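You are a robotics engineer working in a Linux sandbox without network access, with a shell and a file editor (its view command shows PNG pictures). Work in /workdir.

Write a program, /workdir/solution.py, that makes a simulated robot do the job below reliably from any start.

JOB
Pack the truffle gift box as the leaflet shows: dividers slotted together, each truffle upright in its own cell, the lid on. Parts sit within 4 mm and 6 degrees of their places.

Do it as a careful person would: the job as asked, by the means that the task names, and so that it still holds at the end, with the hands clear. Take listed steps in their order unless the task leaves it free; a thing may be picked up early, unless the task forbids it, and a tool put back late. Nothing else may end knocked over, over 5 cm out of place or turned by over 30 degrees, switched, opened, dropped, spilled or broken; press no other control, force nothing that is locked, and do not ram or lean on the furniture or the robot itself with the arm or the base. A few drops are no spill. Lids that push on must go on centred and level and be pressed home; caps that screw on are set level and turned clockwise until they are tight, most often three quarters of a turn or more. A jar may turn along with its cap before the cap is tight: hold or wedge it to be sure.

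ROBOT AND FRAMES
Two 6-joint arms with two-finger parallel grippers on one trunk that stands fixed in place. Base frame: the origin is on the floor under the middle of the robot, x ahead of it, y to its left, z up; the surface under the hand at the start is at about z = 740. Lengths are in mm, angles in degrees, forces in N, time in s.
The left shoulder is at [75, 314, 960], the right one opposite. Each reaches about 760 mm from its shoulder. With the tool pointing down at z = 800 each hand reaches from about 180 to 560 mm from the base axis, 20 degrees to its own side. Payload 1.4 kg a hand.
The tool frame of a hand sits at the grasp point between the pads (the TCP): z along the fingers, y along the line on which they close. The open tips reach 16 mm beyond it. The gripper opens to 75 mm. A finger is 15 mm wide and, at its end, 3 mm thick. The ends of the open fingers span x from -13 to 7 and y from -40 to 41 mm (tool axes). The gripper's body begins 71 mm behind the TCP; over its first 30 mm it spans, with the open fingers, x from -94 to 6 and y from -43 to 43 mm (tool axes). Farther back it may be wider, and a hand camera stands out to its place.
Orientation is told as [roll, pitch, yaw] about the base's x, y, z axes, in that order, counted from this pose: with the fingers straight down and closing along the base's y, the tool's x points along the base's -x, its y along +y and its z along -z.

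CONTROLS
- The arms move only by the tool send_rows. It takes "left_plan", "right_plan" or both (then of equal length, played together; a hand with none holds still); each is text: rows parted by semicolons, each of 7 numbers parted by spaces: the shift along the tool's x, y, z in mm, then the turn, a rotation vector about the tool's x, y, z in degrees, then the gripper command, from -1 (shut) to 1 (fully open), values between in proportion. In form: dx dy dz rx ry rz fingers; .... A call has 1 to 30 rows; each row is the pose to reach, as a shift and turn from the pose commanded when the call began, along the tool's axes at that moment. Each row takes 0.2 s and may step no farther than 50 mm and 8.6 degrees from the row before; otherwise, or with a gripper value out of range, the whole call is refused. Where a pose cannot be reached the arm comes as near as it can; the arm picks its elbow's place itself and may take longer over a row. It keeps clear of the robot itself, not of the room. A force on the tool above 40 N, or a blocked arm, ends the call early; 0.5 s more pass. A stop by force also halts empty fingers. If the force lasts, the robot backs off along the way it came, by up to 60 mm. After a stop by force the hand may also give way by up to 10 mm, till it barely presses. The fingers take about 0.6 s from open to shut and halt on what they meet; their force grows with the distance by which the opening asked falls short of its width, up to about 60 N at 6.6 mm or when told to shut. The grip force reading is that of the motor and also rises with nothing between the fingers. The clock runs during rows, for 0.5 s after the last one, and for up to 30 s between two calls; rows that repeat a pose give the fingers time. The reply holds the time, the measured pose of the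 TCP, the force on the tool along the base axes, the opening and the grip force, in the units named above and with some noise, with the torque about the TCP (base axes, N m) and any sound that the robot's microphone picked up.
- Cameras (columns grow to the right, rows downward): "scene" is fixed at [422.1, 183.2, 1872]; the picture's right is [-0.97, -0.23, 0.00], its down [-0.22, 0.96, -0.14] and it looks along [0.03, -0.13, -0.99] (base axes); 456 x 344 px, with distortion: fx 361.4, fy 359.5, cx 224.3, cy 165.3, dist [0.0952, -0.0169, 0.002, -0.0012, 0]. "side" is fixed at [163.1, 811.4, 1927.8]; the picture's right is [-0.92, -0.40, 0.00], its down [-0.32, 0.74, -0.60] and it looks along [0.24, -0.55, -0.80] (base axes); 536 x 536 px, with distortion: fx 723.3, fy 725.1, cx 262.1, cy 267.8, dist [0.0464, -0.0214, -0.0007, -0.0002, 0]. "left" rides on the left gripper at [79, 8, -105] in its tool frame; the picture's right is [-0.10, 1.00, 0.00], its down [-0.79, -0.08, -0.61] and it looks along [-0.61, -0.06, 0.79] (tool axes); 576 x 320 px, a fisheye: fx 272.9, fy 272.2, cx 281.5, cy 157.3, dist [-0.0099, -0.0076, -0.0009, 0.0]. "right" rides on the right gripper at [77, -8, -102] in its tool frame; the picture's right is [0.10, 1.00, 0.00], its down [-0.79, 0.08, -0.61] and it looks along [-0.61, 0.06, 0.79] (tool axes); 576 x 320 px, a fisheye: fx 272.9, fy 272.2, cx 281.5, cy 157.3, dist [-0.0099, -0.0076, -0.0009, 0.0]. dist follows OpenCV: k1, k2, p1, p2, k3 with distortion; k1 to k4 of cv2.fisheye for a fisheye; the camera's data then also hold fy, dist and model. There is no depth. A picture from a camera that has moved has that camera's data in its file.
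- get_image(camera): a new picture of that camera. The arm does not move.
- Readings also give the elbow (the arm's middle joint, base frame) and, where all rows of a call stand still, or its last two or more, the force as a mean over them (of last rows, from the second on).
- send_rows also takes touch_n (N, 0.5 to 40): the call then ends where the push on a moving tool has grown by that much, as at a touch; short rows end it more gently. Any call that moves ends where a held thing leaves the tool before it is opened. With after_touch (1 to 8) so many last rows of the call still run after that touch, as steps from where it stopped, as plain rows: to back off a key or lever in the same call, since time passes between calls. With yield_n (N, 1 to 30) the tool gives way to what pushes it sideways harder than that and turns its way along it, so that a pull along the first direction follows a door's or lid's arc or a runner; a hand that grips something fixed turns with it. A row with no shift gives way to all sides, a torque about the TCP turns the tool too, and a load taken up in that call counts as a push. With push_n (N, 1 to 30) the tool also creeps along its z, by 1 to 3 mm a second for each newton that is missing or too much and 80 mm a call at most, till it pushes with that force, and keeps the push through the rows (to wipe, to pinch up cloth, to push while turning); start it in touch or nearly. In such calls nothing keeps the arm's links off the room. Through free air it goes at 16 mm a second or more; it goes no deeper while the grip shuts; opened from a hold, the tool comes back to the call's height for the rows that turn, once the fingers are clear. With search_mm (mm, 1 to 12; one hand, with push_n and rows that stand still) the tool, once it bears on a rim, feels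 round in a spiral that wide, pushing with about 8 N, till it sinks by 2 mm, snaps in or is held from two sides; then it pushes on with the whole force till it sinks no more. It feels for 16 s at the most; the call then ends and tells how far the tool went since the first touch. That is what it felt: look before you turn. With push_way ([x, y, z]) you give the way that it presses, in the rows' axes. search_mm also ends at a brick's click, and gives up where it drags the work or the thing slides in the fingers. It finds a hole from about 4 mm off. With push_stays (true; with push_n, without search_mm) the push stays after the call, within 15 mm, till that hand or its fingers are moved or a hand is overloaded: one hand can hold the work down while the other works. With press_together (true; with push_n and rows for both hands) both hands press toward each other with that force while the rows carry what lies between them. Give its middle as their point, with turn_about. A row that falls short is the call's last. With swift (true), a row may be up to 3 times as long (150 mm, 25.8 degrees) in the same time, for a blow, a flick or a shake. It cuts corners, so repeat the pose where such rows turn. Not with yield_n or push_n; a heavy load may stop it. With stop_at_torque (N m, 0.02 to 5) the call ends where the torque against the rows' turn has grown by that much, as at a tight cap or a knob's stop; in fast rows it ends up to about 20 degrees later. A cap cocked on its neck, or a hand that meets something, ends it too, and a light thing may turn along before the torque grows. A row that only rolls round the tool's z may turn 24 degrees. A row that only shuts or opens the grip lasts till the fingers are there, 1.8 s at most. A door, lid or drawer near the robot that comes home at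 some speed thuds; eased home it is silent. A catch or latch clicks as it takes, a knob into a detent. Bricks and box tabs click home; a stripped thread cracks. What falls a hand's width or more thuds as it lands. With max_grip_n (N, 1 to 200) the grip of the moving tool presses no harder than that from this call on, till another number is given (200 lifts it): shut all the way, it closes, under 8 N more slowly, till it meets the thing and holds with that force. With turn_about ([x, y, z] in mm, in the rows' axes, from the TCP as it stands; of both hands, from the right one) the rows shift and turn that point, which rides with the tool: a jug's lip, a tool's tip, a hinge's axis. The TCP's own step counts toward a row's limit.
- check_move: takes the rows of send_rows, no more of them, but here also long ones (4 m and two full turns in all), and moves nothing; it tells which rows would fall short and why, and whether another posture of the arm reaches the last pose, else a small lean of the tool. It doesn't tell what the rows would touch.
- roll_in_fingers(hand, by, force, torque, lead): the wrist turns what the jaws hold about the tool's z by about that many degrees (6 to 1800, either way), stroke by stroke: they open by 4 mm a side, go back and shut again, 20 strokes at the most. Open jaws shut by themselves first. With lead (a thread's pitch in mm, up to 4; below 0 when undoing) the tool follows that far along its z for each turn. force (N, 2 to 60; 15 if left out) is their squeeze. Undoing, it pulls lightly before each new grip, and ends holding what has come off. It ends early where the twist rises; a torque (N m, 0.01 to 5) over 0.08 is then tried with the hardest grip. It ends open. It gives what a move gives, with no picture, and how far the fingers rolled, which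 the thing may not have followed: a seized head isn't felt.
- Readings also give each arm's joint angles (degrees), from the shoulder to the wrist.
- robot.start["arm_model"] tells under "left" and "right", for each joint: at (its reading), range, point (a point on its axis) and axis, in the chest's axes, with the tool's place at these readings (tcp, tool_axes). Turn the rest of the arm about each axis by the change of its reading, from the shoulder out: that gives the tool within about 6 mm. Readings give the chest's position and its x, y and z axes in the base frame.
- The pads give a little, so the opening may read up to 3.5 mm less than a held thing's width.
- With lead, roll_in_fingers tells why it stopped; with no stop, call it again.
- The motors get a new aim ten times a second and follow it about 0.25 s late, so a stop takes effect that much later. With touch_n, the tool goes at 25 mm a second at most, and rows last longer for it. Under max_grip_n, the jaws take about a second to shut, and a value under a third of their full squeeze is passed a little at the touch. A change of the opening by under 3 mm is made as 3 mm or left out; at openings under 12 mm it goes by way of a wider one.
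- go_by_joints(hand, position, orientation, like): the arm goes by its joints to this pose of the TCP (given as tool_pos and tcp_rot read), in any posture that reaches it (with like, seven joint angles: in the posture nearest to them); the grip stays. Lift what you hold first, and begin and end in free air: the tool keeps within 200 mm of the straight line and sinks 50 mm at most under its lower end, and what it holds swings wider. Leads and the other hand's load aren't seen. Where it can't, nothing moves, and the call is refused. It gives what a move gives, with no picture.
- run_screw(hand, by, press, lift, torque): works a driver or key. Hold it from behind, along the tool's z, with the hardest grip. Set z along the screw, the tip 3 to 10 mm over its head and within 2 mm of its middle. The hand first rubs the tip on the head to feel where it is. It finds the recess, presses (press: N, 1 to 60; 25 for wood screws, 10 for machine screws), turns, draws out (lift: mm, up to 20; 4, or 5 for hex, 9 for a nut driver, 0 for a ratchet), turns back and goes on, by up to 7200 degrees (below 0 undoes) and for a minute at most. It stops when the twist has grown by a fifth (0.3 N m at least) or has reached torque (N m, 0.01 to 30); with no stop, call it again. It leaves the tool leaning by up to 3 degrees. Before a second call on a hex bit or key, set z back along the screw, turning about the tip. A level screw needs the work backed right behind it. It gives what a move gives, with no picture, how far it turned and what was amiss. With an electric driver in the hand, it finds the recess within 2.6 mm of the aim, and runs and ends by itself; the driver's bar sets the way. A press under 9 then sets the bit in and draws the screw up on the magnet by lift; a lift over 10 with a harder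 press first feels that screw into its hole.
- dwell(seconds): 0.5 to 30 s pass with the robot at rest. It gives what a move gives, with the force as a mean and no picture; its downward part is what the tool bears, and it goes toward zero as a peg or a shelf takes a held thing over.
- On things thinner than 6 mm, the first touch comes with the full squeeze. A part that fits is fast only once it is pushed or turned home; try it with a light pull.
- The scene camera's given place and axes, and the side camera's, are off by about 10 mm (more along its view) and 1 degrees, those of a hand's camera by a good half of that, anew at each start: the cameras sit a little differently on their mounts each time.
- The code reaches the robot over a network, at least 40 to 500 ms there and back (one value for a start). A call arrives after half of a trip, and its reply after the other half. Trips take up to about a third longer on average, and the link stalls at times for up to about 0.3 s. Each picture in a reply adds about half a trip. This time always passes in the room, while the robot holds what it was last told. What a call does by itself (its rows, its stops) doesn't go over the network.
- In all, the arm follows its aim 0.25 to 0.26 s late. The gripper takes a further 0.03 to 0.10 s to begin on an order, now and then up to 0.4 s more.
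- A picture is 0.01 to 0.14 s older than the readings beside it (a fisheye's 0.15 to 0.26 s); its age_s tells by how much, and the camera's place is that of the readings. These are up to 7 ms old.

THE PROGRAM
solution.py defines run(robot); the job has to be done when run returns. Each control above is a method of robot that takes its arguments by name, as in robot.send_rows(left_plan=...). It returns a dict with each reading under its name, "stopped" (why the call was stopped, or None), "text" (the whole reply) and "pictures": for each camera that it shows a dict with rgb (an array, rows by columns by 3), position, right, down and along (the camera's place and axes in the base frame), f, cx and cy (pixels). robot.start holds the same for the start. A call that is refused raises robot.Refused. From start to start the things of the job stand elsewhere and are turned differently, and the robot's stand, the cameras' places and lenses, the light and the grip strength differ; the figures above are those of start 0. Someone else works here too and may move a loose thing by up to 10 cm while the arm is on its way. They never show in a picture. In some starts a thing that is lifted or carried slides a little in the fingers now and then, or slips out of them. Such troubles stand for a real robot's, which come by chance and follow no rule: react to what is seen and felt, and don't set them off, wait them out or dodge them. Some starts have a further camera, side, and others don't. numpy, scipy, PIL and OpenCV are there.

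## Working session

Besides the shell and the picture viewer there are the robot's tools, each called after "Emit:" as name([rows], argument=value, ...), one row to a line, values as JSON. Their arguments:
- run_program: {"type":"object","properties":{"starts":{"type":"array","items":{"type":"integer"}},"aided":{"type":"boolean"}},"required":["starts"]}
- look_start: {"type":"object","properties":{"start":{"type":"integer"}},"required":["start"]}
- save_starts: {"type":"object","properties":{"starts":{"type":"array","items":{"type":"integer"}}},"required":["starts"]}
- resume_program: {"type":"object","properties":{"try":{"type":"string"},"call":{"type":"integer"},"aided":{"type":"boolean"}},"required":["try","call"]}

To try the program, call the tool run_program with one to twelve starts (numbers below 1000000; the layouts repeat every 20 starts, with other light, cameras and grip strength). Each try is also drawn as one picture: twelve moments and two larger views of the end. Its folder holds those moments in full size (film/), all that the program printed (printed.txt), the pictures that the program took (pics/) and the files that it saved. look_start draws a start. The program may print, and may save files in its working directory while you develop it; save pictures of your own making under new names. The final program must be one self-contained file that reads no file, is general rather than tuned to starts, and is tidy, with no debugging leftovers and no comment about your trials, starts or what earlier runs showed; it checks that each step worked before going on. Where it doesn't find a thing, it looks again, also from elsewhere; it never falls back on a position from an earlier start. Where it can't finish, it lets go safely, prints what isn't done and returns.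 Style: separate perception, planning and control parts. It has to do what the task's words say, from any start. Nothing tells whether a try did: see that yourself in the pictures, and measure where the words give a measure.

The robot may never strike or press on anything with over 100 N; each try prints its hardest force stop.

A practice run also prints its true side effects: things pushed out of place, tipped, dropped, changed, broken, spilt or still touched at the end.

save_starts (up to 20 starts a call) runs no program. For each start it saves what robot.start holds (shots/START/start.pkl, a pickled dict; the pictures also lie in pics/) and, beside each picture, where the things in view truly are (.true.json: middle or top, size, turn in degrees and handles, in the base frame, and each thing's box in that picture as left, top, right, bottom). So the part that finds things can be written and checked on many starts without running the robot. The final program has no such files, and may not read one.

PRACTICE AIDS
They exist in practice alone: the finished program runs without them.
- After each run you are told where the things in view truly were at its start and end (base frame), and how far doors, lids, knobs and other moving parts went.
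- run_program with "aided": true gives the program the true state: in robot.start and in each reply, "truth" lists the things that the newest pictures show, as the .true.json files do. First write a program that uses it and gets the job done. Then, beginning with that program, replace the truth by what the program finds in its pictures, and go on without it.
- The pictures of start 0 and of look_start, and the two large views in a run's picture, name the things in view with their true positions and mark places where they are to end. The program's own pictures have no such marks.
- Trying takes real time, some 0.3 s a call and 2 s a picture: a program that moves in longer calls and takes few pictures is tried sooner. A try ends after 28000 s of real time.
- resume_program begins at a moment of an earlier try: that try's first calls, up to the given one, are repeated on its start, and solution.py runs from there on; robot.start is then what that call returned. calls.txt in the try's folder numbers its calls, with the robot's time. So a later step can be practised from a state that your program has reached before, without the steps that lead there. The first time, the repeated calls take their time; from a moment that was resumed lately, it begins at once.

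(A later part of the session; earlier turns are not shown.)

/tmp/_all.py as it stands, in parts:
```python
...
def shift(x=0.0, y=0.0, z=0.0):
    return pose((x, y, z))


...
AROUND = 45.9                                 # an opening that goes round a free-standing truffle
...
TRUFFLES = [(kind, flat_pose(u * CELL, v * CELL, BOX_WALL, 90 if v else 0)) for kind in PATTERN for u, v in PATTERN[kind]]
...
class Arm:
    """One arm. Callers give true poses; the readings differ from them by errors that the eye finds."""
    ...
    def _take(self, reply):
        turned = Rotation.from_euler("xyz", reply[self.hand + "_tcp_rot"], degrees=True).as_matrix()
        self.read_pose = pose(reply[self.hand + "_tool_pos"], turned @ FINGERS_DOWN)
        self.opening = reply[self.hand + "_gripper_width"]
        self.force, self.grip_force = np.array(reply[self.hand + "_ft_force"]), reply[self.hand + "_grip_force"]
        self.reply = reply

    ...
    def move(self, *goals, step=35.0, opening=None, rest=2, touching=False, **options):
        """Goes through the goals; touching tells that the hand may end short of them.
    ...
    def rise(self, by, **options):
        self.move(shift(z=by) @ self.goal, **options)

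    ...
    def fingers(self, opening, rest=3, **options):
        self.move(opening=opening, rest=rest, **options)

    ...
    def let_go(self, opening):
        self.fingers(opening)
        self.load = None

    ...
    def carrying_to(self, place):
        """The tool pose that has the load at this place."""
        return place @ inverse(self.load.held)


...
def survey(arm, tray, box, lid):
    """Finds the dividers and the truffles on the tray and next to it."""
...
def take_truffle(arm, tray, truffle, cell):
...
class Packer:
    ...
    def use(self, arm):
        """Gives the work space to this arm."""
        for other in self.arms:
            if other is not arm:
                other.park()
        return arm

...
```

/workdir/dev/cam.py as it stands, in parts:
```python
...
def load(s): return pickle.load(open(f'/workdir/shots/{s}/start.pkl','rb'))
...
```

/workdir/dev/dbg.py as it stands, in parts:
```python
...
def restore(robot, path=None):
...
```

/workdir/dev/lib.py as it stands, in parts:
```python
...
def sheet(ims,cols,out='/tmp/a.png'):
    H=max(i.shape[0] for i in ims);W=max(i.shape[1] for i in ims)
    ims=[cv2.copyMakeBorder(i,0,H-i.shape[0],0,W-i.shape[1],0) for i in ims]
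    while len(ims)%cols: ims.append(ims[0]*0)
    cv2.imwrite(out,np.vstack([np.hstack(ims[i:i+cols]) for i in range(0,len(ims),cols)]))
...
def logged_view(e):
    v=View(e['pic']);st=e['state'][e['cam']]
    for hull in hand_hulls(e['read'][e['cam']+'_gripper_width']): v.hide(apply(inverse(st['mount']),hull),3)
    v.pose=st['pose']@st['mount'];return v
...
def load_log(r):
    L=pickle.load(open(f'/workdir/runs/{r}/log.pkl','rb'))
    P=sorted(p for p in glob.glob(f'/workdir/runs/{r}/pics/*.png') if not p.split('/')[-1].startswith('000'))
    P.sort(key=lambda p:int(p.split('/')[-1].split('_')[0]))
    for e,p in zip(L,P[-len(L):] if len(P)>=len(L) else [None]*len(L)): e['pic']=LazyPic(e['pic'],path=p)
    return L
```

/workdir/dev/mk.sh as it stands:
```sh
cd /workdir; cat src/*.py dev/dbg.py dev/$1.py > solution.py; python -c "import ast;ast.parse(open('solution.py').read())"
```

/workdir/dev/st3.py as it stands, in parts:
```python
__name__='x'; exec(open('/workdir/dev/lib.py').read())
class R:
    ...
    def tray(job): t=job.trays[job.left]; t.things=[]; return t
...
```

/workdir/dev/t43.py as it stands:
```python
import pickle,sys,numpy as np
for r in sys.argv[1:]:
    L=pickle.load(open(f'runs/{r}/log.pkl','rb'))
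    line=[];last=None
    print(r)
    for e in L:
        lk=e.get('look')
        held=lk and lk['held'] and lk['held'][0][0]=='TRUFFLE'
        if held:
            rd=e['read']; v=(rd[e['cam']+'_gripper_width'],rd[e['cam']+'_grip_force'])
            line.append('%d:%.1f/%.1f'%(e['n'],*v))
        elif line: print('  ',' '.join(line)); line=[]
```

```bash
cd /workdir; r=runs/071_start6033; awk '$1>=748 && $1<=758' $r/notes.txt | grep -v " fit \| stance \| flavour \| peak " | cut -c1-200; python - <<'E'
import pickle
L=pickle.load(open('/workdir/runs/071_start6033/log.pkl','rb'))
seen=set()
for e in L:
    for t in e['truth'] or []:
        ks=tuple(sorted(t)); 
        if ks not in seen: seen.add(ks); print(e['n'],t)
E
cat runs/068_start6033/printed.txt | cut -c1-250 | tail -12
```

```text
 748 1150 locate left coconut 0.63 [-0.08  0.53  0.   -0.04 -0.   -0.  ]
 749 1151 move left [327.24 460.92 775.08] [-0.64  0.26  0.76 -0.03  0.04 -0.02] [-1.1 -0.7  1.3] 41.90 None
 750 1152 locate left coconut 0.63 [ 0.23  0.22  0.   -0.15 -0.   -0.  ]
 751 1153 move left [327.34 461.23 774.04] [-0.79  0.35 -0.29 -0.08  0.13 -0.02] [-2.6 -2.9  0.9] 41.90 None
 751 1153 stray [324.09 458.88 748.  ] [(324, 461, 763, 64, 127)]
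 752 1158 move left [327.26 462.32 773.63] [-0.5   1.27 -0.55 -0.16 -0.11 -0.04] [0.3 0.1 0.1] 26.70 None
 753 1160 move left [328.26 462.52 832.24] [ 0.5   1.47 -1.95 -0.16 -0.11  0.06] [ 5.2  2.4 -1.9] 26.70 None
 754 1164 move left [305.01 273.7  848.58] [-3.02  1.84 -1.46 -0.03  0.32 -0.19] [ 3.9 -1.2 -0.3] 26.70 None
 755 1166 move left [305.82 273.6  830.67] [-2.22  1.74 56.98 -0.05  0.12 -0.19] [-0.2  0.   1.5] 26.70 None
 756 1168 move left [305.51 273.79 829.68] [-2.52  1.94 55.98 -0.03  0.32 -0.09] [-2.2 -0.3  0.3] 34.60 None
 757 1170 move left [306.94 274.18 889.37] [-1.12  2.34 55.68 -0.06  0.02 -0.09] [ 0.   0.1 -2.2] 34.60 None
 757 1170 TROUBLE place a carob truffle the left arm doesn't get there
 758 1172 move left [279.97 308.69 870.56] [-0.01 -1.32  0.57 -0.21 -0.46  0.13] [-2.1  0.1  0.1] 34.60 None
380 {'name': 'gift box', 'centre': [409.0, 21.0, 759.0], 'size': [177.0, 135.0, 39.0], 'yaw': -89.0, 'tilt': 0, 'foot_top_z': [740.0, 779.0]}
resumed /workdir/runs/062_start6033/cp_18.pkl
trouble the left arm doesn't get there
trouble the left arm doesn't get there
[]
[('car', 0), ('ras', 0), ('ras', 0), ('coc', 0), ('car', 1), ('coc', 1), ('coc', 0), ('ras', 1), ('coc', 1)]
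[('car', 0), ('coc', 1), ('ras', 0), ('ras', 0), ('coc', 1), ('coc', 0), ('ras', 1), ('coc', 0), ('car', 1), ('coc', 1)]
[('car', 0), ('coc', 0), ('ras', 0), ('car', 0), ('ras', 0), ('ras', 1), ('coc', 1), ('coc', 1), ('car', 1), ('coc', 0), ('ras', 0)]
[('car', 0), ('ras', 0), ('ras', 0), ('coc', 1), ('coc', 1), ('coc', 0), ('ras', 1), ('car', 1), ('coc', 0)]
[('car', 127), ('car', 74), ('car', 0), ('car', 99), ('coc', 74), ('coc', 0), ('coc', 74), ('coc', 0), ('ras', 99), ('ras', 0)]
[('car', 127, 763), ('car', 99, 759), ('car', 0, 760), ('car', 99, 762), ('coc', 74, 759), ('coc', 0, 760), ('coc', 74, 759), ('coc', 0, 760), ('ras', 99, 762), ('ras', 0, 760)]
```

```bash
cd /workdir; r=runs/071_start6033; awk '($1>=455 && $1<=461) || ($1>=478 && $1<=488) || ($1>=1034 && $1<=1044)' $r/notes.txt | grep -v " stance \| flavour \| peak \| locate \| align " | awk '!($3=="fit" && ($1==455||$1==479|| $1==1035))' | cut -c1-260 | tail -70; cat dev/strip.py
```

```text
 480  481 fit truffle 0.24 [-0.55 -1.43  0.   -0.  ]
 480  481 fit truffle 0.23 [ 0.06 -1.04  0.   -0.  ]
 480  481 fit truffle 0.31 [-1.63 -2.23  0.   -0.  ]
 480  481 fit truffle 0.18 [ 0.16 -1.76  0.   -0.  ]
 480  481 fit truffle 0.25 [-0.61 -1.39 -0.   -0.  ]
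 480  481 fit truffle 0.17 [-1.21  0.78 -0.   -0.  ]
 480  481 fit truffle 0.31 [0.49 0.03 0.   0.  ]
 480  481 fit truffle 0.22 [-0.52 -1.52 -0.   -0.  ]
 480  481 fit truffle 0.22 [-0.44 -1.12 -0.   -0.  ]
 480  481 fit truffle 0.39 [-0.06 -0.24 -0.   -0.  ]
 480  482 fit truffle 0.35 [ 0.34 -0.58 -0.    0.  ]
 480  482 fit truffle 0.36 [-0.   -0.46  0.   -0.  ]
 480  482 fit truffle 0.30 [ 0.28 -0.66 -0.    0.  ]
 480  482 fit truffle 0.34 [ 0.97 -1.18 -0.   -0.  ]
 480  482 fit truffle 0.32 [-0.6  -1.12  0.   -0.  ]
 480  482 fit truffle 0.32 [-0.09 -0.42 -0.    0.  ]
 480  482 fit truffle 0.37 [ 0.57 -0.62 -0.   -0.  ]
 480  482 fit truffle 0.32 [-0.17 -0.44  0.    0.  ]
 480  482 fit truffle 0.40 [ 0.91 -1.3  -0.   -0.  ]
 480  482 fit truffle 0.36 [-0.18 -0.34  0.   -0.  ]
 480  482 fit truffle 0.33 [ 0.23 -0.46  0.   -0.  ]
 480  482 fit truffle 0.28 [ 0.4  -0.39  0.   -0.  ]
 480  482 fit truffle 0.11 [ 0.82 -1.01  0.   -0.  ]
 480  482 fit truffle 0.16 [ 1.93 -0.58  0.    0.  ]
 480  482 fit truffle 0.17 [1.62 0.64 0.   0.  ]
 480  482 fit truffle 0.18 [-1.52 -0.48  0.    0.  ]
 480  482 fit truffle 0.13 [0.52 0.3  0.   0.  ]
 480  482 fit truffle 0.13 [ 2.18 -0.41  0.   -0.  ]
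 480  482 fit truffle 0.26 [-2.03 -0.3   0.   -0.  ]
 480  482 fit truffle 0.21 [-0.87  0.89  0.   -0.  ]
 480  482 fit truffle 0.13 [ 1.65 -0.12  0.   -0.  ]
 480  482 fit truffle 0.12 [ 1.95  0.08 -0.   -0.  ]
 480  482 fit truffle 0.22 [-0.2   2.33  0.   -0.  ]
 480  482 fit truffle 0.22 [1.53 2.1  0.   0.  ]
 480  482 fit truffle 0.17 [-1.76 -1.75  0.   -0.  ]
 480  482 survey [('car', 333, 249, 748), ('coc', 385, 254, 748), ('ras', 449, 309, 748), ('ras', 453, 367, 748), ('ras', 469, 242, 748, 'az-18'), ('coc', 394, 310, 748, 'az-48'), ('ras', 467, 437, 748, 'az71'), ('coc', 393, 371, 748), ('car', 335, 372, 748, '
 480  482 room 9.99
 481  491 move left [327.25 246.93 805.92] [-1.33 -0.92  0.17 -0.01  0.13  0.43] [1.2 0.  2.4] 44.90 None
 482  492 fit carob 0.62 [0.16 0.43 0.   0.  ]
 483  494 move left [329.27 247.22 776.5 ] [ 0.32  0.69  0.77 -0.11 -0.    0.16] [-0.5  0.5  1.2] 44.90 None
 484  495 fit carob 0.69 [-0.12  0.14  0.    0.  ]
 484  495 reach [ 0.82 -0.09  1.05 -0.15 -0.03 -0.06]
 485  499 move left [329.08 247.62 776.74] [-0.04  0.74  0.18  0.02 -0.12 -0.09] [-0.3 -0.1 -0.4] 26.10 None
 486  503 move left [327.88 248.01 835.65] [-1.24  1.14 -0.92  0.06  0.08 -0.19] [ 0.1 -0.5 -2.8] 25.70 None
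 487  506 move left [327.68 248.12 836.54] [-1.44  1.24 -0.02  0.13 -0.04 -0.25] [0.6 0.3 0.8] 0.00 None
 487  506 TROUBLE place a carob truffle the carob isn't in the fingers
 488  508 move left [327.68 248.22 836.54] [-1.44  1.34 -0.02  0.13 -0.04 -0.25] [-0.4  0.3  0.3] 15.80 None
1035 1807 move left [424.43 287.49 886.44] [ 0.6   0.57  1.43 -0.32 -0.2  -0.33] [-4.   0.5 -0.6] 74.90 None
1036 1809 fit truffle 0.84 [-0.3  -0.84 -0.    0.  ]
1036 1809 fit truffle 0.91 [0.32 0.28 0.   0.  ]
1036 1809 fit truffle 0.92 [-1.46  0.56  0.    0.  ]
1036 1809 fit truffle 0.91 [ 0.45  0.58  0.   -0.  ]
1036 1809 fit truffle 0.94 [-1.   -0.08  0.   -0.  ]
1036 1810 fit truffle 0.88 [-0.35 -0.96  0.    0.  ]
1036 1810 fit truffle 0.99 [0.41 0.17 0.   0.  ]
1036 1810 fit truffle 0.97 [-1.51  0.54  0.    0.  ]
1036 1810 fit truffle 0.94 [ 0.54  0.82  0.   -0.  ]
1036 1810 fit truffle 0.90 [-0.92 -0.07  0.   -0.  ]
1036 1810 survey [('ras', 331, 329, 748), ('ras', 448, 308, 748), ('coc', 510, 300, 748), ('ras', 451, 366, 748), ('ras', 375, 365, 748)]
1036 1810 room 9.99
1037 1813 move left [504.78 300.72 806.96] [-1.03  1.17  1.1   0.16 -0.08  0.78] [-1.5 -0.5  0.6] 44.90 None
1038 1815 fit coconut 0.98 [ 0.12 -0.01  0.    0.  ]
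1039 1817 move left [505.39 301.91 776.39] [-0.83  0.21  0.53  0.25 -0.04  0.42] [ 0.6 -0.8  2. ] 44.90 None
1040 1818 fit coconut 0.94 [ 0.14  0.06  0.   -0.  ]
1040 1818 reach [-0.79 -0.92  0.43  0.26  0.01  0.35]
1041 1823 move left [505.59 301.41 775.3 ] [-0.22 -0.39 -0.83 -0.06 -0.02 -0.16] [-0.2 -0.9  1. ] 26.10 None
1042 1825 move left [506.28 301.4  833.42] [ 0.48 -0.39 -2.73 -0.06  0.18 -0.16] [ 0.8 -0.4 -1.4] 25.10 None
1043 1828 move left [506.78 301.31 834.42] [ 0.98 -0.49 -1.73 -0.06  0.18 -0.16] [-0.6 -0.6 -1.2] 0.00 None
1043 1828 TROUBLE place a coconut truffle the coconut isn't in the fingers
1044 1829 move left [506.88 301.31 834.62] [ 1.08 -0.49 -1.53 -0.06  0.18 -0.16] [-0.3 -0.2 -0.6] 15.80 None
"""strip.py RUN from to [cam] [step] -> /tmp/a.png"""
import sys,glob
from PIL import Image, ImageDraw
r,a,b=sys.argv[1],int(sys.argv[2]),int(sys.argv[3]); cam=sys.argv[4] if len(sys.argv)>4 else '*'; step=int(sys.argv[5]) if len(sys.argv)>5 else 1
num=lambda p:int(p.split('/')[-1].split('_')[0])
fs=sorted((f for f in glob.glob(f'/workdir/runs/{r}/pics/*_{cam}.png') if a<=num(f)<=b),key=num)[::step][:20]
W=Image.new('RGB',(380*5,290*((len(fs)+4)//5)))
for k,f in enumerate(fs):
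    i=Image.open(f).convert('RGB'); i=i.rotate(180).crop((90,30,470,320)) if 'scene' not in f else i.resize((380,290))
    ImageDraw.Draw(i).text((4,4),f.split('/')[-1][:-4],fill='yellow',font_size=18); W.paste(i,(380*(k%5),290*(k//5)))
W.save('/tmp/a.png'); print(len(fs))
```

```bash
cd /workdir; cat > dev/bycall.py <<'E'
"""bycall.py RUN n n n ... -> /tmp/a.png : the first picture at or after each call"""
exec(open('/workdir/dev/lib.py').read())
L=load_log(sys.argv[1]); ims=[]
for n in map(int,sys.argv[2:]):
    e=next(e for e in L if e['n']>=n and e['cam']!='scene' and e['cam']!='side')
    im=cv2.resize(e['pic']['rgb'][::-1,::-1,::-1][20:300,120:460],None,fx=1.4,fy=1.4,interpolation=cv2.INTER_CUBIC)
    cv2.putText(im,'%d %.1f/%.1f'%(e['n'],e['read'][e['cam']+'_gripper_width'],e['read'][e['cam']+'_grip_force']),(4,20),0,.7,(0,255,255),2); ims.append(im)
sheet(ims,4)
E
python dev/bycall.py 071_start6033 433 460 482 484 1038 1040 1225 1230; r=runs/071_start6033; awk '($1>=457 && $1<=461) || ($1>=488 && $1<=516)|| ($1>=1044 && $1<=1068)' $r/notes.txt | grep " move \| survey\| reach\| fit car\| fit coc" | cut -c1-150 | awk '$3!="move" || $(NF-1)<46' | tail -42
```

```text
 459  428 survey [('ras', 447, 309, 748), ('coc', 383, 254, 748), ('ras', 467, 243, 748, 'az-18'), ('car', 329, 312, 748), ('ras', 451, 367, 748), ('r
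 460  434 move left [323.7  308.81 805.61] [-1.1  -0.6  -0.17 -0.34  0.18  0.28] [ 3.  -0.6 -1.2] 43.90 None
 461  435 fit carob 0.17 [ 1.77  1.46 -0.    0.  ]
 488  508 move left [327.68 248.22 836.54] [-1.44  1.34 -0.02  0.13 -0.04 -0.25] [-0.4  0.3  0.3] 15.80 None
 489  510 move left [281.11 311.26 869.16] [ 1.1   1.27 -0.78  0.26 -0.49  0.13] [-0.1  0.  -0.8] 15.80 None
 501  534 fit carob 0.80 [0.12 0.14 0.   0.  ]
 507  552 survey [('ras', 448, 308, 748), ('coc', 384, 253, 748), ('coc', 427, 432, 748, 'az11'), ('ras', 467, 242, 748, 'az-18'), ('coc', 393, 310, 7
 508  558 move left [324.5  250.59 805.17] [-1.38 -0.46 -0.59 -0.27  0.11  0.5 ] [ 2.4 -0.9  0.4] 44.90 None
 509  560 fit carob 0.58 [-0.14 -4.12  0.    0.  ]
 510  562 move left [325.96 247.55 776.06] [-0.94  1.21  0.33  0.03  0.04 -0.19] [0.9 0.7 2.4] 44.90 None
 511  563 fit carob 0.69 [-0.36 -0.1   0.    0.  ]
 511  563 reach [-0.52  1.61  0.63  0.11 -0.11 -0.24]
 512  569 move left [327.07 247.55 776.27] [ 0.63  0.61 -0.33  0.09 -0.1   0.04] [ 2.7 -0.9 -0.3] 23.40 None
 513  572 move left [326.17 247.96 834.47] [-0.27  1.01 -2.13  0.22  0.08 -0.02] [ 2.   0.  -2.7] 23.40 None
 514  576 move left [449.01  74.74 822.94] [ 1.28  1.    1.85 -0.05 -0.05 -0.33] [-3.5  2.6  0.4] 23.40 None
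 516  580 move left [447.5   77.42 792.55] [-1.35  0.79  0.33  0.02  0.02  0.01] [-1.3  0.8  1.5] 23.40 None
1044 1829 move left [506.88 301.31 834.62] [ 1.08 -0.49 -1.53 -0.06  0.18 -0.16] [-0.3 -0.2 -0.6] 15.80 None
1045 1832 move left [281.09 310.18 870.06] [ 1.09  0.18  0.07 -0.05 -0.08 -0.17] [ 4.3 -1.1 -0.5] 15.80 None
1057 1856 fit carob 0.81 [0.   0.03 0.   0.  ]
1057 1857 fit coconut 0.88 [ 0.11  0.02  0.   -0.  ]
1057 1857 fit carob 0.73 [-0.04  0.03  0.   -0.  ]
1057 1858 fit coconut 0.87 [ 0.04 -0.05  0.    0.  ]
1057 1858 fit carob 0.70 [0.13 0.29 0.   0.  ]
1057 1858 fit coconut 0.85 [ 0.08 -0.03  0.   -0.  ]
1057 1858 fit carob 0.81 [ 0.01 -0.1   0.   -0.  ]
1063 1875 survey [('ras', 448, 308, 748), ('ras', 331, 329, 748), ('ras', 452, 366, 748), ('ras', 375, 365, 748), ('coc', 510, 300, 748)]
1064 1880 move left [505.47 300.71 806.75] [-0.23  0.31  0.87  0.04 -0.    0.3 ] [-4.8  0.   0.2] 43.90 None
1065 1881 fit coconut 0.53 [-0.06 -3.08  0.    0.  ]
1067 1885 fit coconut 0.52 [ 0.22  0.03  0.   -0.  ]
1067 1885 reach [-0.48  0.43  1.18  0.21 -0.19 -0.16]
1068 1890 move left [505.67 300.02 777.17] [ 0.08  0.18 -0.17 -0.02 -0.07  0.13] [ 0.3 -0.2  2.7] 22.80 None
```

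View /tmp/a.png

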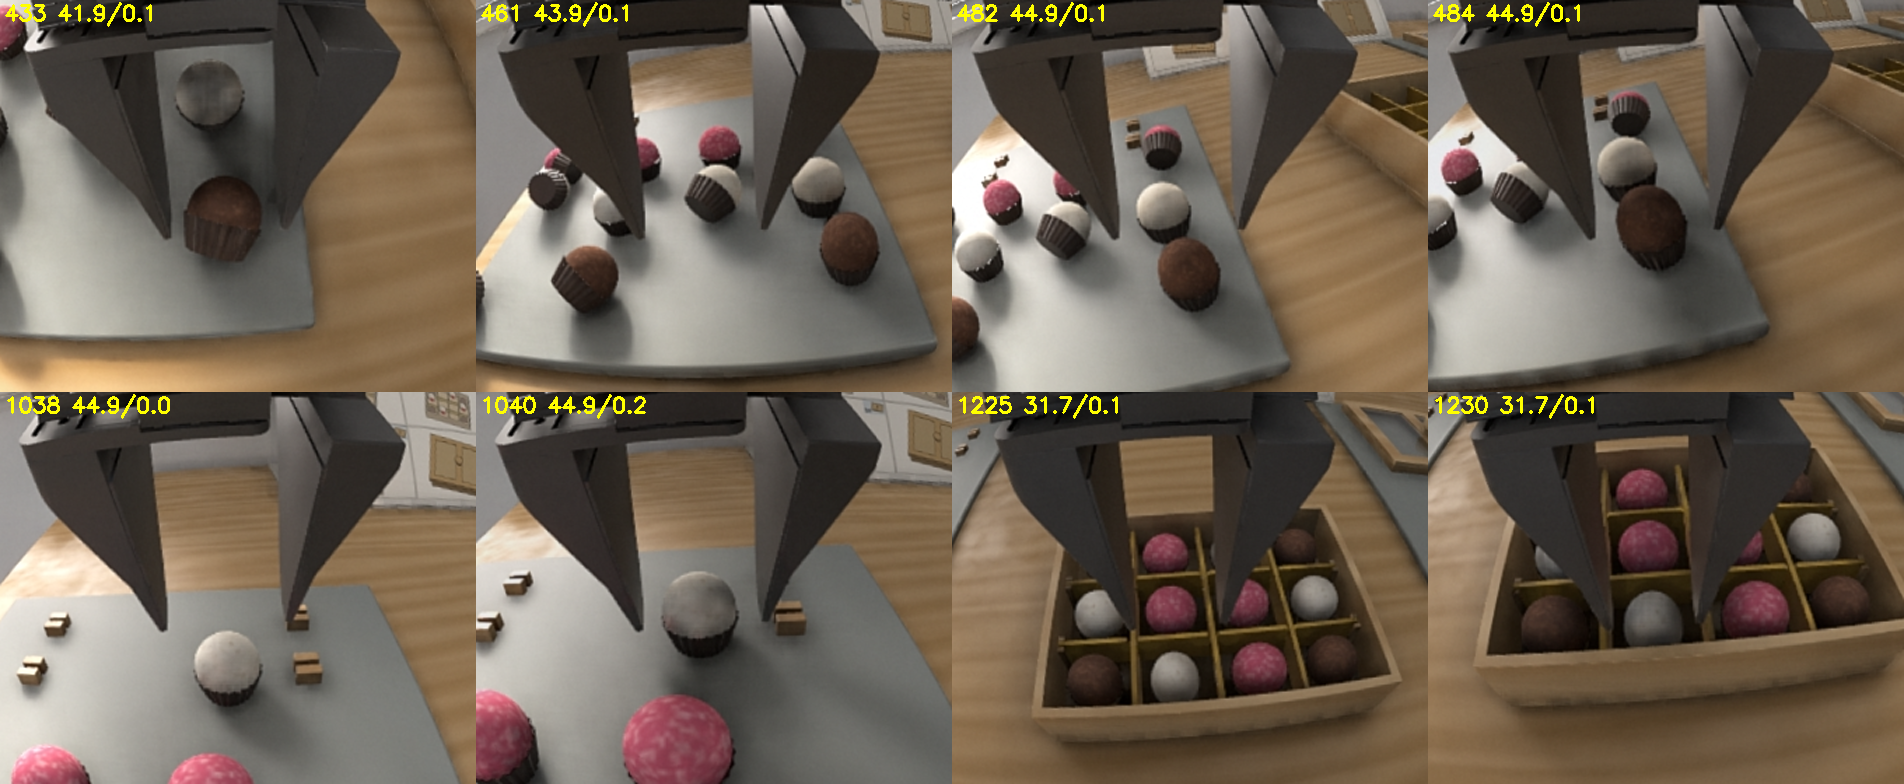

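```bash
cd /workdir; python dev/t43.py 071_start6033 | cut -c1-90; python dev/t43.py 070_start6035 | cut -c1-60 | head -12; cat dev/e24.py; r=runs/071_start6033; grep -A1 " stray \[" $r/notes.txt | grep " move " | awk '{print $1, $(NF-1)}' | tr '\n' ';'; echo; grep -A1 " reach " $r/notes.txt | grep " move " | awk '$(NF-1)<40{print $1, $(NF-1)}' | tr '\n' ';'; echo; for n in 485 512 1041 1068 436 546 752 800 826; do sed -n "$((n-1)),$((n))p" $r/calls.txt | awk '{printf "%s %s | ",$1,$2}'; done
```

```text
071_start6033
   406:27.1/5.2 408:27.1/5.5 410:27.1/5.3 412:27.1/5.0 414:27.1/5.5
   515:23.4/2.6 518:23.4/2.7 520:23.4/2.7
   567:28.1/1.4 570:28.1/1.3 572:28.1/1.8 574:28.1/1.5
   811:28.1/0.9 813:28.1/1.3 815:28.1/1.7
   830:27.7/4.1 832:27.7/3.4 834:27.7/3.4
   849:27.4/3.6 851:27.4/3.2 853:27.4/3.7
   870:27.7/2.3 873:27.7/2.5 875:27.7/2.2 877:27.7/2.5
   1071:22.8/5.4 1073:22.8/5.2 1075:22.8/5.0
   1088:27.7/4.1 1091:27.7/3.7 1093:27.7/3.9 1095:27.7/3.5
   1108:27.4/3.5 1110:27.4/3.6 1112:27.4/3.0 1114:27.4/2.8 1116:27.4/3.3
   1131:27.7/3.5 1134:27.7/3.9 1136:27.7/3.9 1138:27.7/3.8 1140:27.7/3.6
   1154:27.4/2.7 1157:27.4/2.2 1159:27.4/3.1
070_start6035


def main(robot):
    job = restore(robot); arm, box = job.left, job.box; tray = job.trays[arm]
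    job.use(arm); survey(arm, tray, box, job.lid)
    plain = Arm.grip
    def w(): return '%.1f/%.1f' % (arm.opening, arm.reply['left_gripper_force' if 'left_gripper_force' in arm.reply else 'left_grip_force'])
    line = []
    def grip(self, site, thing, force):
        plain(self, site, thing, force); line.append(w())
        self.asked_opening = self.opening - 0.6
    Arm.grip = grip
    for k in range(4):
        for t in [t for t in sorted(tray.truffles, key=tray.distance) if t.shape is TRUFFLE]:
            line.clear()
            try:
                take_truffle(arm, tray, t, TRUFFLES[8][1]); line.append(w())
                arm.move(shift(-40, -60) @ arm.goal); line.append(w())
                arm.move(shift(40, 60) @ arm.goal); line.append(w())
                arm.move(arm.carrying_to(tray.pose @ shift(z=2) @ t.place), step=12, touching=True); line.append(w())
                arm.let_go(AROUND); arm.rise(40, touching=True); tray.things.append(t)
            except Trouble as e:
                line.append(str(e)[-60:]); arm.load = None; arm.rise(60, touching=True); arm.fingers(AROUND)
            print(t.kind[:3], *line, end=' | ')
        print()
        survey(arm, tray, box, job.lid)
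436 29.00;546 26.70;622 29.00;683 29.00;717 28.10;752 26.70;792 26.70;928 28.10;964 29.00;986 27.70;1006 28.10;
403 27.10;485 26.10;512 23.40;564 28.10;808 28.10;827 27.70;846 27.40;867 27.70;1041 26.10;1068 22.80;1085 27.70;1105 27.40;1128 27.70;1151 27.40;
484 965.4 | 485 969.5 | 511 1025.9 | 512 1030.3 | 1040 2155.3 | 1041 2159.7 | 1067 2216.1 | 1068 2220.4 | 435 849.0 | 436 852.2 | 545 1096.2 | 546 1099.5 | 751 1570.5 | 752 1573.8 | 799 1677.2 | 800 1680.5 | 825 1723.1 | 826 1723.4 | 
```

```bash
cd /workdir; cut -c1-420 runs/070_start6035/printed.txt | head -4; cat > dev/e26.py <<'E'


def main(robot):
    job = restore(robot); arm, box = job.left, job.box; tray = job.trays[arm]
    def w(): return '%.1f/%.1f' % (arm.opening, arm.grip_force)
    job.use(arm)
    for limit in (200, 1.5):
        line = []
        for o in (75, 45.9, 27.2, 45.9, 27.5, 45.9, 27.8, 45.9, 28.1, 31.1, 27.2, 32, 27.2, 45.9, 42.9, 41.9, 40.9, 39.9, 38.9, 75, 45.5, 75, 45.1, 75, 46.4):
            arm.fingers(o, rest=7 if limit < 5 else 3, max_grip_n=limit); line.append('%.1f>%.1f' % (o, arm.opening))
        print(limit, *line)
    arm.fingers(75, max_grip_n=200)
    survey(arm, tray, box, job.lid)
    line = []
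    def grip(self, site, thing, force):
        for o in (29.0, 28.4, 27.8, 27.2, 26.6):
            self.fingers(o, rest=3, max_grip_n=200); line.append('%.1f>%s' % (o, w())); self.fingers(34)
        self.fingers(27.2, rest=3); line.append(w())
        site.things = [other for other in site.things if other is not thing]
        self.load, thing.source = thing, site
    Arm.grip = grip
    for t in sorted(tray.truffles, key=tray.distance)[:12:2]:
        line.clear()
        try:
            take_truffle(arm, tray, t, TRUFFLES[8][1]); line.append(w())
            arm.move(arm.carrying_to(tray.pose @ shift(z=2) @ t.place), step=12, touching=True); line.append(w())
            arm.let_go(AROUND); arm.rise(40, touching=True); tray.things.append(t)
        except Trouble as e:
            line.append(str(e)[-60:]); arm.load = None; arm.rise(60, touching=True); arm.fingers(AROUND)
        print(t.kind[:3], *line)
E
sh dev/mk.sh e26
```

```text
resumed /workdir/runs/062_start6035/cp_18.pkl
car 27.5/4.2 27.5/4.7 27.5/4.3 27.5/3.9 27.5/4.3 | car 27.4/5.2 27.9/2.7 27.9/2.5 27.9/3.0 27.9/2.8 | car 27.4/2.7 27.4/2.9 27.4/3.0 27.4/3.4 27.4/3.2 | car 27.4/4.8 27.4/5.7 27.4/4.9 27.4/5.1 27.4/5.2 | coc 27.4/4.8 27.4/5.1 27.4/5.0 27.4/5.0 27.4/5.4 | coc 27.9/3.1 27.9/3.6 27.9/3.4 27.9/3.3 27.9/3.6 | coc 27.4/2.7 27.4/2.6 27.4/2.9 27.4/2.9 27.4/3.1 | coc 27.2/5.0 27.2/5.0 27.2/5.0 27.2/4.6 27.2/5.5 | ras 27.9/3.9
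car 26.4/6.3 26.4/5.3 26.4/5.9 26.4/5.6 26.4/5.8 | car 27.9/2.9 27.9/2.5 27.9/2.9 27.9/3.4 27.9/2.6 | car 27.4/3.4 27.4/3.3 27.4/3.2 27.4/3.1 27.4/3.1 | car 27.4/4.5 27.4/4.9 27.4/4.9 27.4/5.1 27.4/5.5 | coc 27.4/5.0 27.4/4.4 27.4/5.7 27.4/5.2 27.4/5.7 | coc 27.9/3.8 27.9/3.4 27.9/3.4 27.9/3.1 27.9/3.0 | coc 27.4/2.9 27.4/3.2 27.4/2.7 27.4/2.6 27.4/3.1 | coc 27.9/2.3 27.9/2.6 27.9/3.1 27.9/3.0 27.9/2.8 | ras 27.5/4.2
car 27.0/6.0 27.2/6.1 27.2/6.0 27.2/6.4 27.2/6.3 | car 27.5/1.4 27.5/2.1 27.5/1.7 27.5/2.2 27.5/2.4 | car 27.0/3.8 27.0/3.4 27.0/4.1 27.0/4.0 27.0/3.8 | car 27.9/4.0 27.9/3.8 27.9/3.7 27.9/3.7 27.9/3.9 | coc 27.5/4.1 27.5/4.1 27.5/4.2 27.5/4.4 27.5/4.3 | coc 27.4/4.8 27.4/4.7 27.4/4.7 27.4/5.1 27.4/4.8 | coc 27.7/2.2 27.7/1.8 27.7/2.0 27.7/2.3 27.7/1.7 | coc 27.4/4.2 27.4/4.0 27.4/4.3 27.4/3.9 27.4/4.1 | ras 27.4/6.3
```

Emit:
resume_program(try="062_start6033", call=265)

```text
start 6033: the program ran to its end; ended at 770 s after 160 calls; force stops 0; side effects: carob truffle broken; coconut truffle broken; picture: runs/072_start6033/film.png
truly, at the start (base frame, mm): gift box middle [558.0, 17.0, 759.0], turned -55.0 degrees; long divider middle [658.0, 350.0, 759.0], turned -90.0 degrees; long divider middle [698.0, 350.0, 759.0], turned -90.0 degrees; short divider middle [448.0, -275.0, 759.0], turned -90.0 degrees; short divider middle [483.0, -275.0, 759.0], turned -90.0 degrees; short divider middle [518.0, -275.0, 759.0], turned -90.0 degrees; carob truffle middle [468.0, 437.0, 763.0], turned -90.0 degrees; carob truffle middle [468.0, 379.0, 763.0], turned -90.0 degrees; carob truffle middle [468.0, 321.0, 763.0], turned -90.0 degrees; carob truffle middle [468.0, 263.0, 763.0], turned -90.0 degrees; coconut truffle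 middle [528.0, 437.0, 763.0], turned -90.0 degrees; coconut truffle middle [528.0, 379.0, 763.0], turned -90.0 degrees; coconut truffle middle [528.0, 321.0, 763.0], turned -90.0 degrees; coconut truffle middle [528.0, 263.0, 763.0], turned -90.0 degrees; raspberry truffle middle [588.0, 437.0, 763.0], turned -90.0 degrees; raspberry truffle middle [588.0, 379.0, 763.0], turned -90.0 degrees
truly, at the end (base frame, mm): gift box middle [409.0, 21.0, 759.0], turned -89.0 degrees; long divider middle [431.0, 22.0, 756.0], turned -89.0 degrees; long divider middle [389.0, 21.0, 756.0], turned -89.0 degrees; short divider middle [409.0, 22.0, 756.0], turned -179.0 degrees; short divider middle [411.0, -21.0, 756.0], turned -180.0 degrees; short divider middle [410.0, 63.0, 756.0], turned -179.0 degrees; carob truffle middle [330.0, 436.0, 763.0], turned -93.0 degrees; carob truffle middle [328.0, 376.0, 763.0], turned -92.0 degrees; carob truffle middle [325.0, 320.0, 763.0], turned -93.0 degrees; carob truffle middle [324.0, 262.0, 763.0], turned -92.0 degrees; coconut truffle middle [390.0, 433.0, 763.0], turned -93.0 degrees; coconut truffle middle [385.0, 374.0, 763.0], turned -93.0 degrees; coconut truffle middle [384.0, 317.0, 763.0], turned -93.0 degrees; coconut truffle middle [382.0, 260.0, 763.0], turned -92.0 degrees; raspberry truffle middle [450.0, 430.0, 763.0], turned -93.0 degrees; raspberry truffle middle [447.0, 372.0, 763.0], turned -93.0 degrees
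resumed /workdir/runs/062_start6033/cp_18.pkl
200 75.0>74.9 45.9>45.9 27.2>27.1 45.9>45.9 27.5>28.1 45.9>45.9 27.8>28.1 45.9>45.9 28.1>28.1 31.1>31.0 27.2>27.1 32.0>32.0 27.2>27.1 45.9>45.9 42.9>42.9 41.9>42.9 40.9>39.9 39.9>39.9 38.9>39.9 75.0>74.9 45.5>45.9 75.0>74.9 45.1>44.9 75.0>74.9 46.4>46.9
1.5 75.0>74.9 45.9>43.9 27.2>25.7 45.9>45.9 27.5>27.1 45.9>45.9 27.8>27.1 45.9>45.9 28.1>27.1 31.1>31.0 27.2>27.1 32.0>32.0 27.2>28.1 45.9>45.9 42.9>42.9 41.9>39.9 40.9>39.9 39.9>39.9 38.9>38.9 75.0>74.9 45.5>43.9 75.0>74.9 45.1>43.9 75.0>74.9 46.4>46.9
car 29.0>29.0/0.9 28.4>28.4/1.9 ng left the tool; the commanded pose is now the measured one
car 29.0>29.0/0.0 28.4>29.0/0.0 27.8>27.4/0.1 27.2>27.4/0.1 26.6>26.4/0.0 27.4/0.1 27.4/0.1 27.4/0.1
coc 29.0>29.4/0.1 28.4>28.7/1.5 27.8>28.1/3.0 27.2>27.7/3.6 ng left the tool; the commanded pose is now the measured one
coc 29.0>29.0/0.2 28.4>29.0/0.1 27.8>28.1/0.8 27.2>27.7/2.4 26.6>27.4/3.4 ng left the tool; the commanded pose is now the measured one
ras 29.0>29.4/0.0 28.4>28.7/1.3 27.8>28.1/2.7 27.2>28.1/3.6 26.6>27.1/7.1 27.7/3.7 27.7/3.7 27.7/3.8
ras 29.0>28.7/0.2 28.4>28.7/0.1 27.8>28.1/1.2 27.2>27.7/2.5 26.6>27.4/3.4 ng left the tool; the commanded pose is now the measured one
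```

```bash
cd /workdir; r=runs/072_start6033; awk '$1>=325' $r/notes.txt | grep " move \| reach\| fit car\| fit coc\| fit ras" | awk '$3=="move"{s=($0~/stopped/)?"STOP":""; o=($0~/stopped/)?"":$(NF-1); if(s){match($0,/[0-9.]+ stopped/); o=substr($0,RSTART,5)}; printf "%s:%s%s ",$1,o,s; next} $3=="fit"{printf "\n[%s %s] ",$4,$5}' | cut -c1-400; python dev/bycall.py 072_start6033 328 338 340 358 375 392 400 425
```

```text
[carob 0.87] 326:45.90 
[carob 0.92] 328:29.00 329:34.00 330:28.40 331:34.30 332:28.10STOP 333:28.10 334:45.90 335:45.90 
[carob 0.91] 337:45.90 
[carob 0.81] 339:29.00 340:34.00 341:29.00 342:34.00 343:27.40 344:34.30 345:27.40 346:34.30 347:26.40 348:34.30 349:27.40 350:27.40 351:27.40 352:46.50 353:46.50 354:46.50 
[coconut 0.96] 356:46.50 
[coconut 0.96] 358:46.50 
[coconut 0.98] 360:29.40 361:34.30 362:28.70 363:33.70 364:28.10 365:34.30 366:27.70 367:33.70 368:27.10STOP 369:27.10 370:45.90 371:45.90 
[coconut 1.00] 373:45.90 
[coconut 1.00] 375:29.00 376:34.00 377:29.00 378:34.00 379:28.10 380:34.00 381:27.70 382:34.60 383:27.40 384:34.30 385:26.40STOP 386:26.40 387:46.50 388:46.50 
[raspberry 1.00] 390:46.50 
[raspberry 0.96] 392:46.50 
[raspberry 0.92] 394:29.40 395:34.60 396:28.70 397:33.70 398:28.10 399:34.30 400:28.10 401:34.00 402:27.10 403:34.00 404:27.70 405:27.70 406:27.70 407:45.90 408:45.90 409:45.90 
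[raspberry 0.89] 411:45.90 
[raspberry 0.94] 413:28.70 414:33.70 415:28.70 416:33.70 417:28.10 418:34.00 419:27.70 420:34.60 421:27.40 422:34.30 423:26.40STOP 424:26.40 425:46.50 Traceback (most recent call last):
  File "/workdir/dev/bycall.py", line 5, in <module>
    e=next(e for e in L if e['n']>=n and e['cam']!='scene' and e['cam']!='side')
StopIteration
```

View /workdir/runs/072_start6033/film.png

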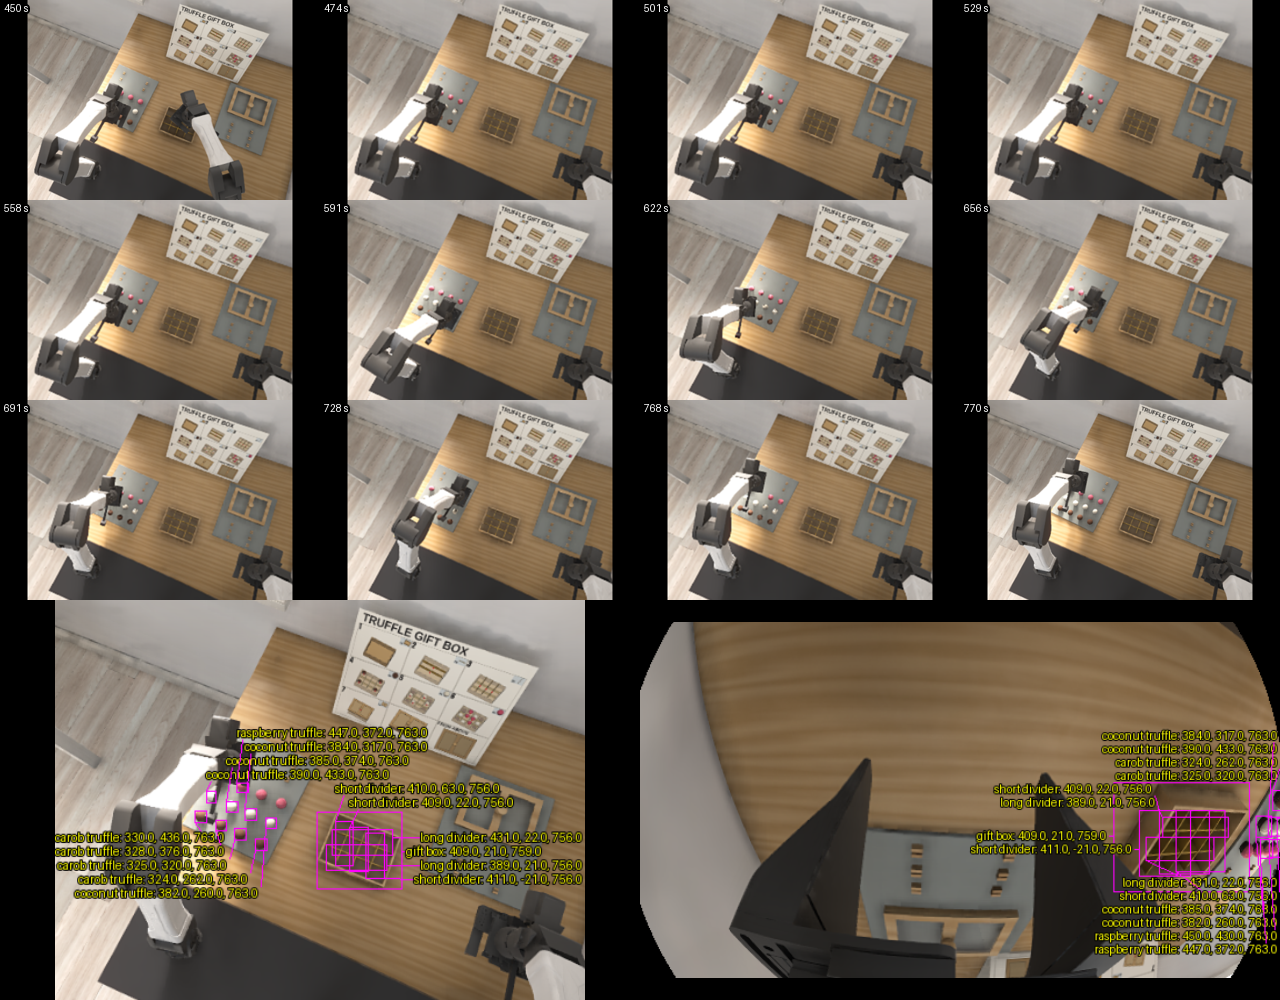

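```bash
cd /workdir; python - <<'E'
import pickle
for r in('071_start6033','072_start6033','070_start6035'):
    L=pickle.load(open(f'/workdir/runs/{r}/log.pkl','rb'))
    seen=set()
    for e in L:
        for t in e['truth'] or []:
            k=(t['name'],tuple(t['size']))
            if 'truffle' in t['name'] and k not in seen: seen.add(k); print(r,e['n'],t)
E
python dev/bycall.py 071_start6033 406 412 515 520 567 1071 1075 1088
```

```text
071_start6033 380 {'name': 'carob truffle', 'centre': [324.0, 461.0, 763.0], 'size': [30.0, 30.0, 30.0], 'yaw': 64.0, 'tilt': 127, 'foot_top_z': [740.0, 785.0]}
071_start6033 380 {'name': 'coconut truffle', 'centre': [422.0, 438.0, 762.0], 'size': [30.0, 30.0, 30.0], 'yaw': -72.0, 'tilt': 126, 'foot_top_z': [739.0, 786.0]}
071_start6033 380 {'name': 'raspberry truffle', 'centre': [460.0, 443.0, 762.0], 'size': [30.0, 30.0, 30.0], 'yaw': -39.0, 'tilt': 74, 'foot_top_z': [738.0, 786.0]}
070_start6035 260 {'name': 'carob truffle', 'centre': [346.0, 442.0, 763.0], 'size': [30.0, 30.0, 30.0], 'yaw': -92.0, 'tilt': 0, 'foot_top_z': [748.0, 778.0]}
070_start6035 260 {'name': 'coconut truffle', 'centre': [406.0, 440.0, 763.0], 'size': [30.0, 30.0, 30.0], 'yaw': -92.0, 'tilt': 0, 'foot_top_z': [748.0, 778.0]}
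070_start6035 260 {'name': 'raspberry truffle', 'centre': [466.0, 438.0, 763.0], 'size': [30.0, 30.0, 30.0], 'yaw': -92.0, 'tilt': 0, 'foot_top_z': [748.0, 778.0]}
```

View /tmp/a.png

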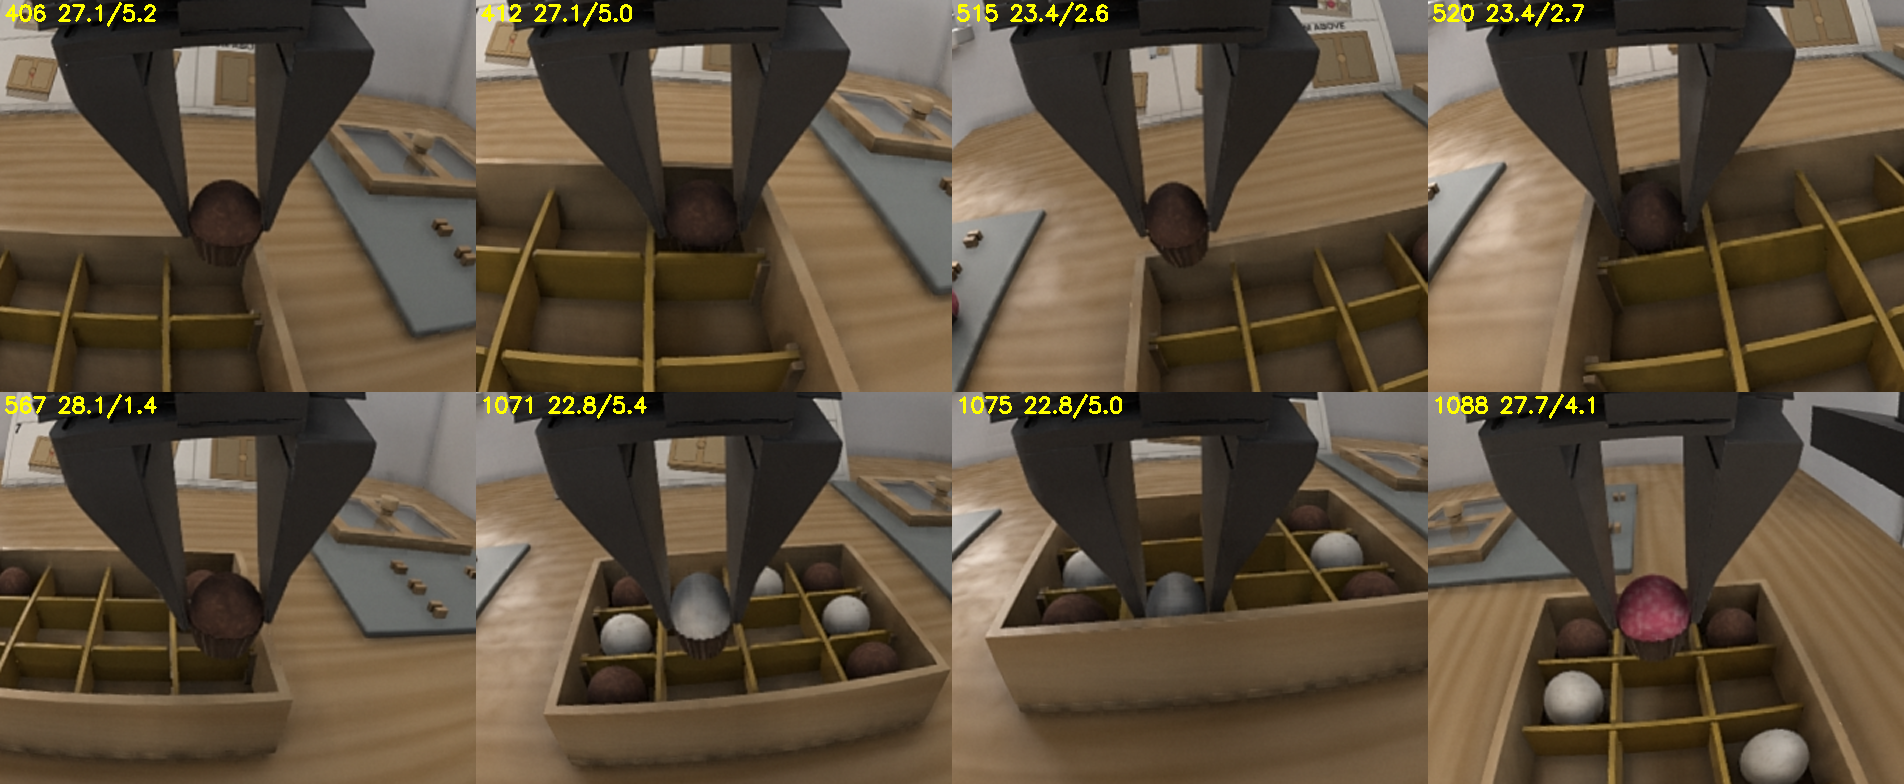

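```bash
cd /workdir; cat > dev/e27.py <<'E'


def main(robot):
    job = restore(robot); arm, box = job.left, job.box; tray = job.trays[arm]
    job.use(arm)
    for name, first, limit in (('opening', 30, 1.5), ('closing limited', 75, 1.5), ('closing direct', 75, 200)):
        for o in (45.9, 45.0, 44.0):
            line = []
            for target in (27.0, 27.8, 28.3, 31.0):
                arm.fingers(first, rest=5, max_grip_n=200); arm.fingers(o, rest=7, max_grip_n=limit); a = arm.opening
                arm.fingers(target, rest=7, max_grip_n=1.5); line.append('%.1f>[%.1f]>%.1f' % (a, target, arm.opening))
            print(name, o, *line)
    line = []
    for o in (30.0, 30.5, 31.1, 31.6, 32.5, 33.5):
        for target in (27.2, 27.8):
            arm.fingers(24, rest=5, max_grip_n=200); arm.fingers(o, rest=3, max_grip_n=1.5); a = arm.opening
            arm.fingers(target, rest=4, max_grip_n=1.5); line.append('%.1f:%.1f>[%.1f]>%.1f' % (o, a, target, arm.opening))
    print(*line)
    line = []
    arm.fingers(30, max_grip_n=200); arm.fingers(45.9)
    for k in range(12):
        arm.fingers(0, rest=1, max_grip_n=1.5); line.append(arm.opening)
        if arm.opening < 20: break
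    print(line)
E
sh dev/mk.sh e27
```

```text
(no output)
```

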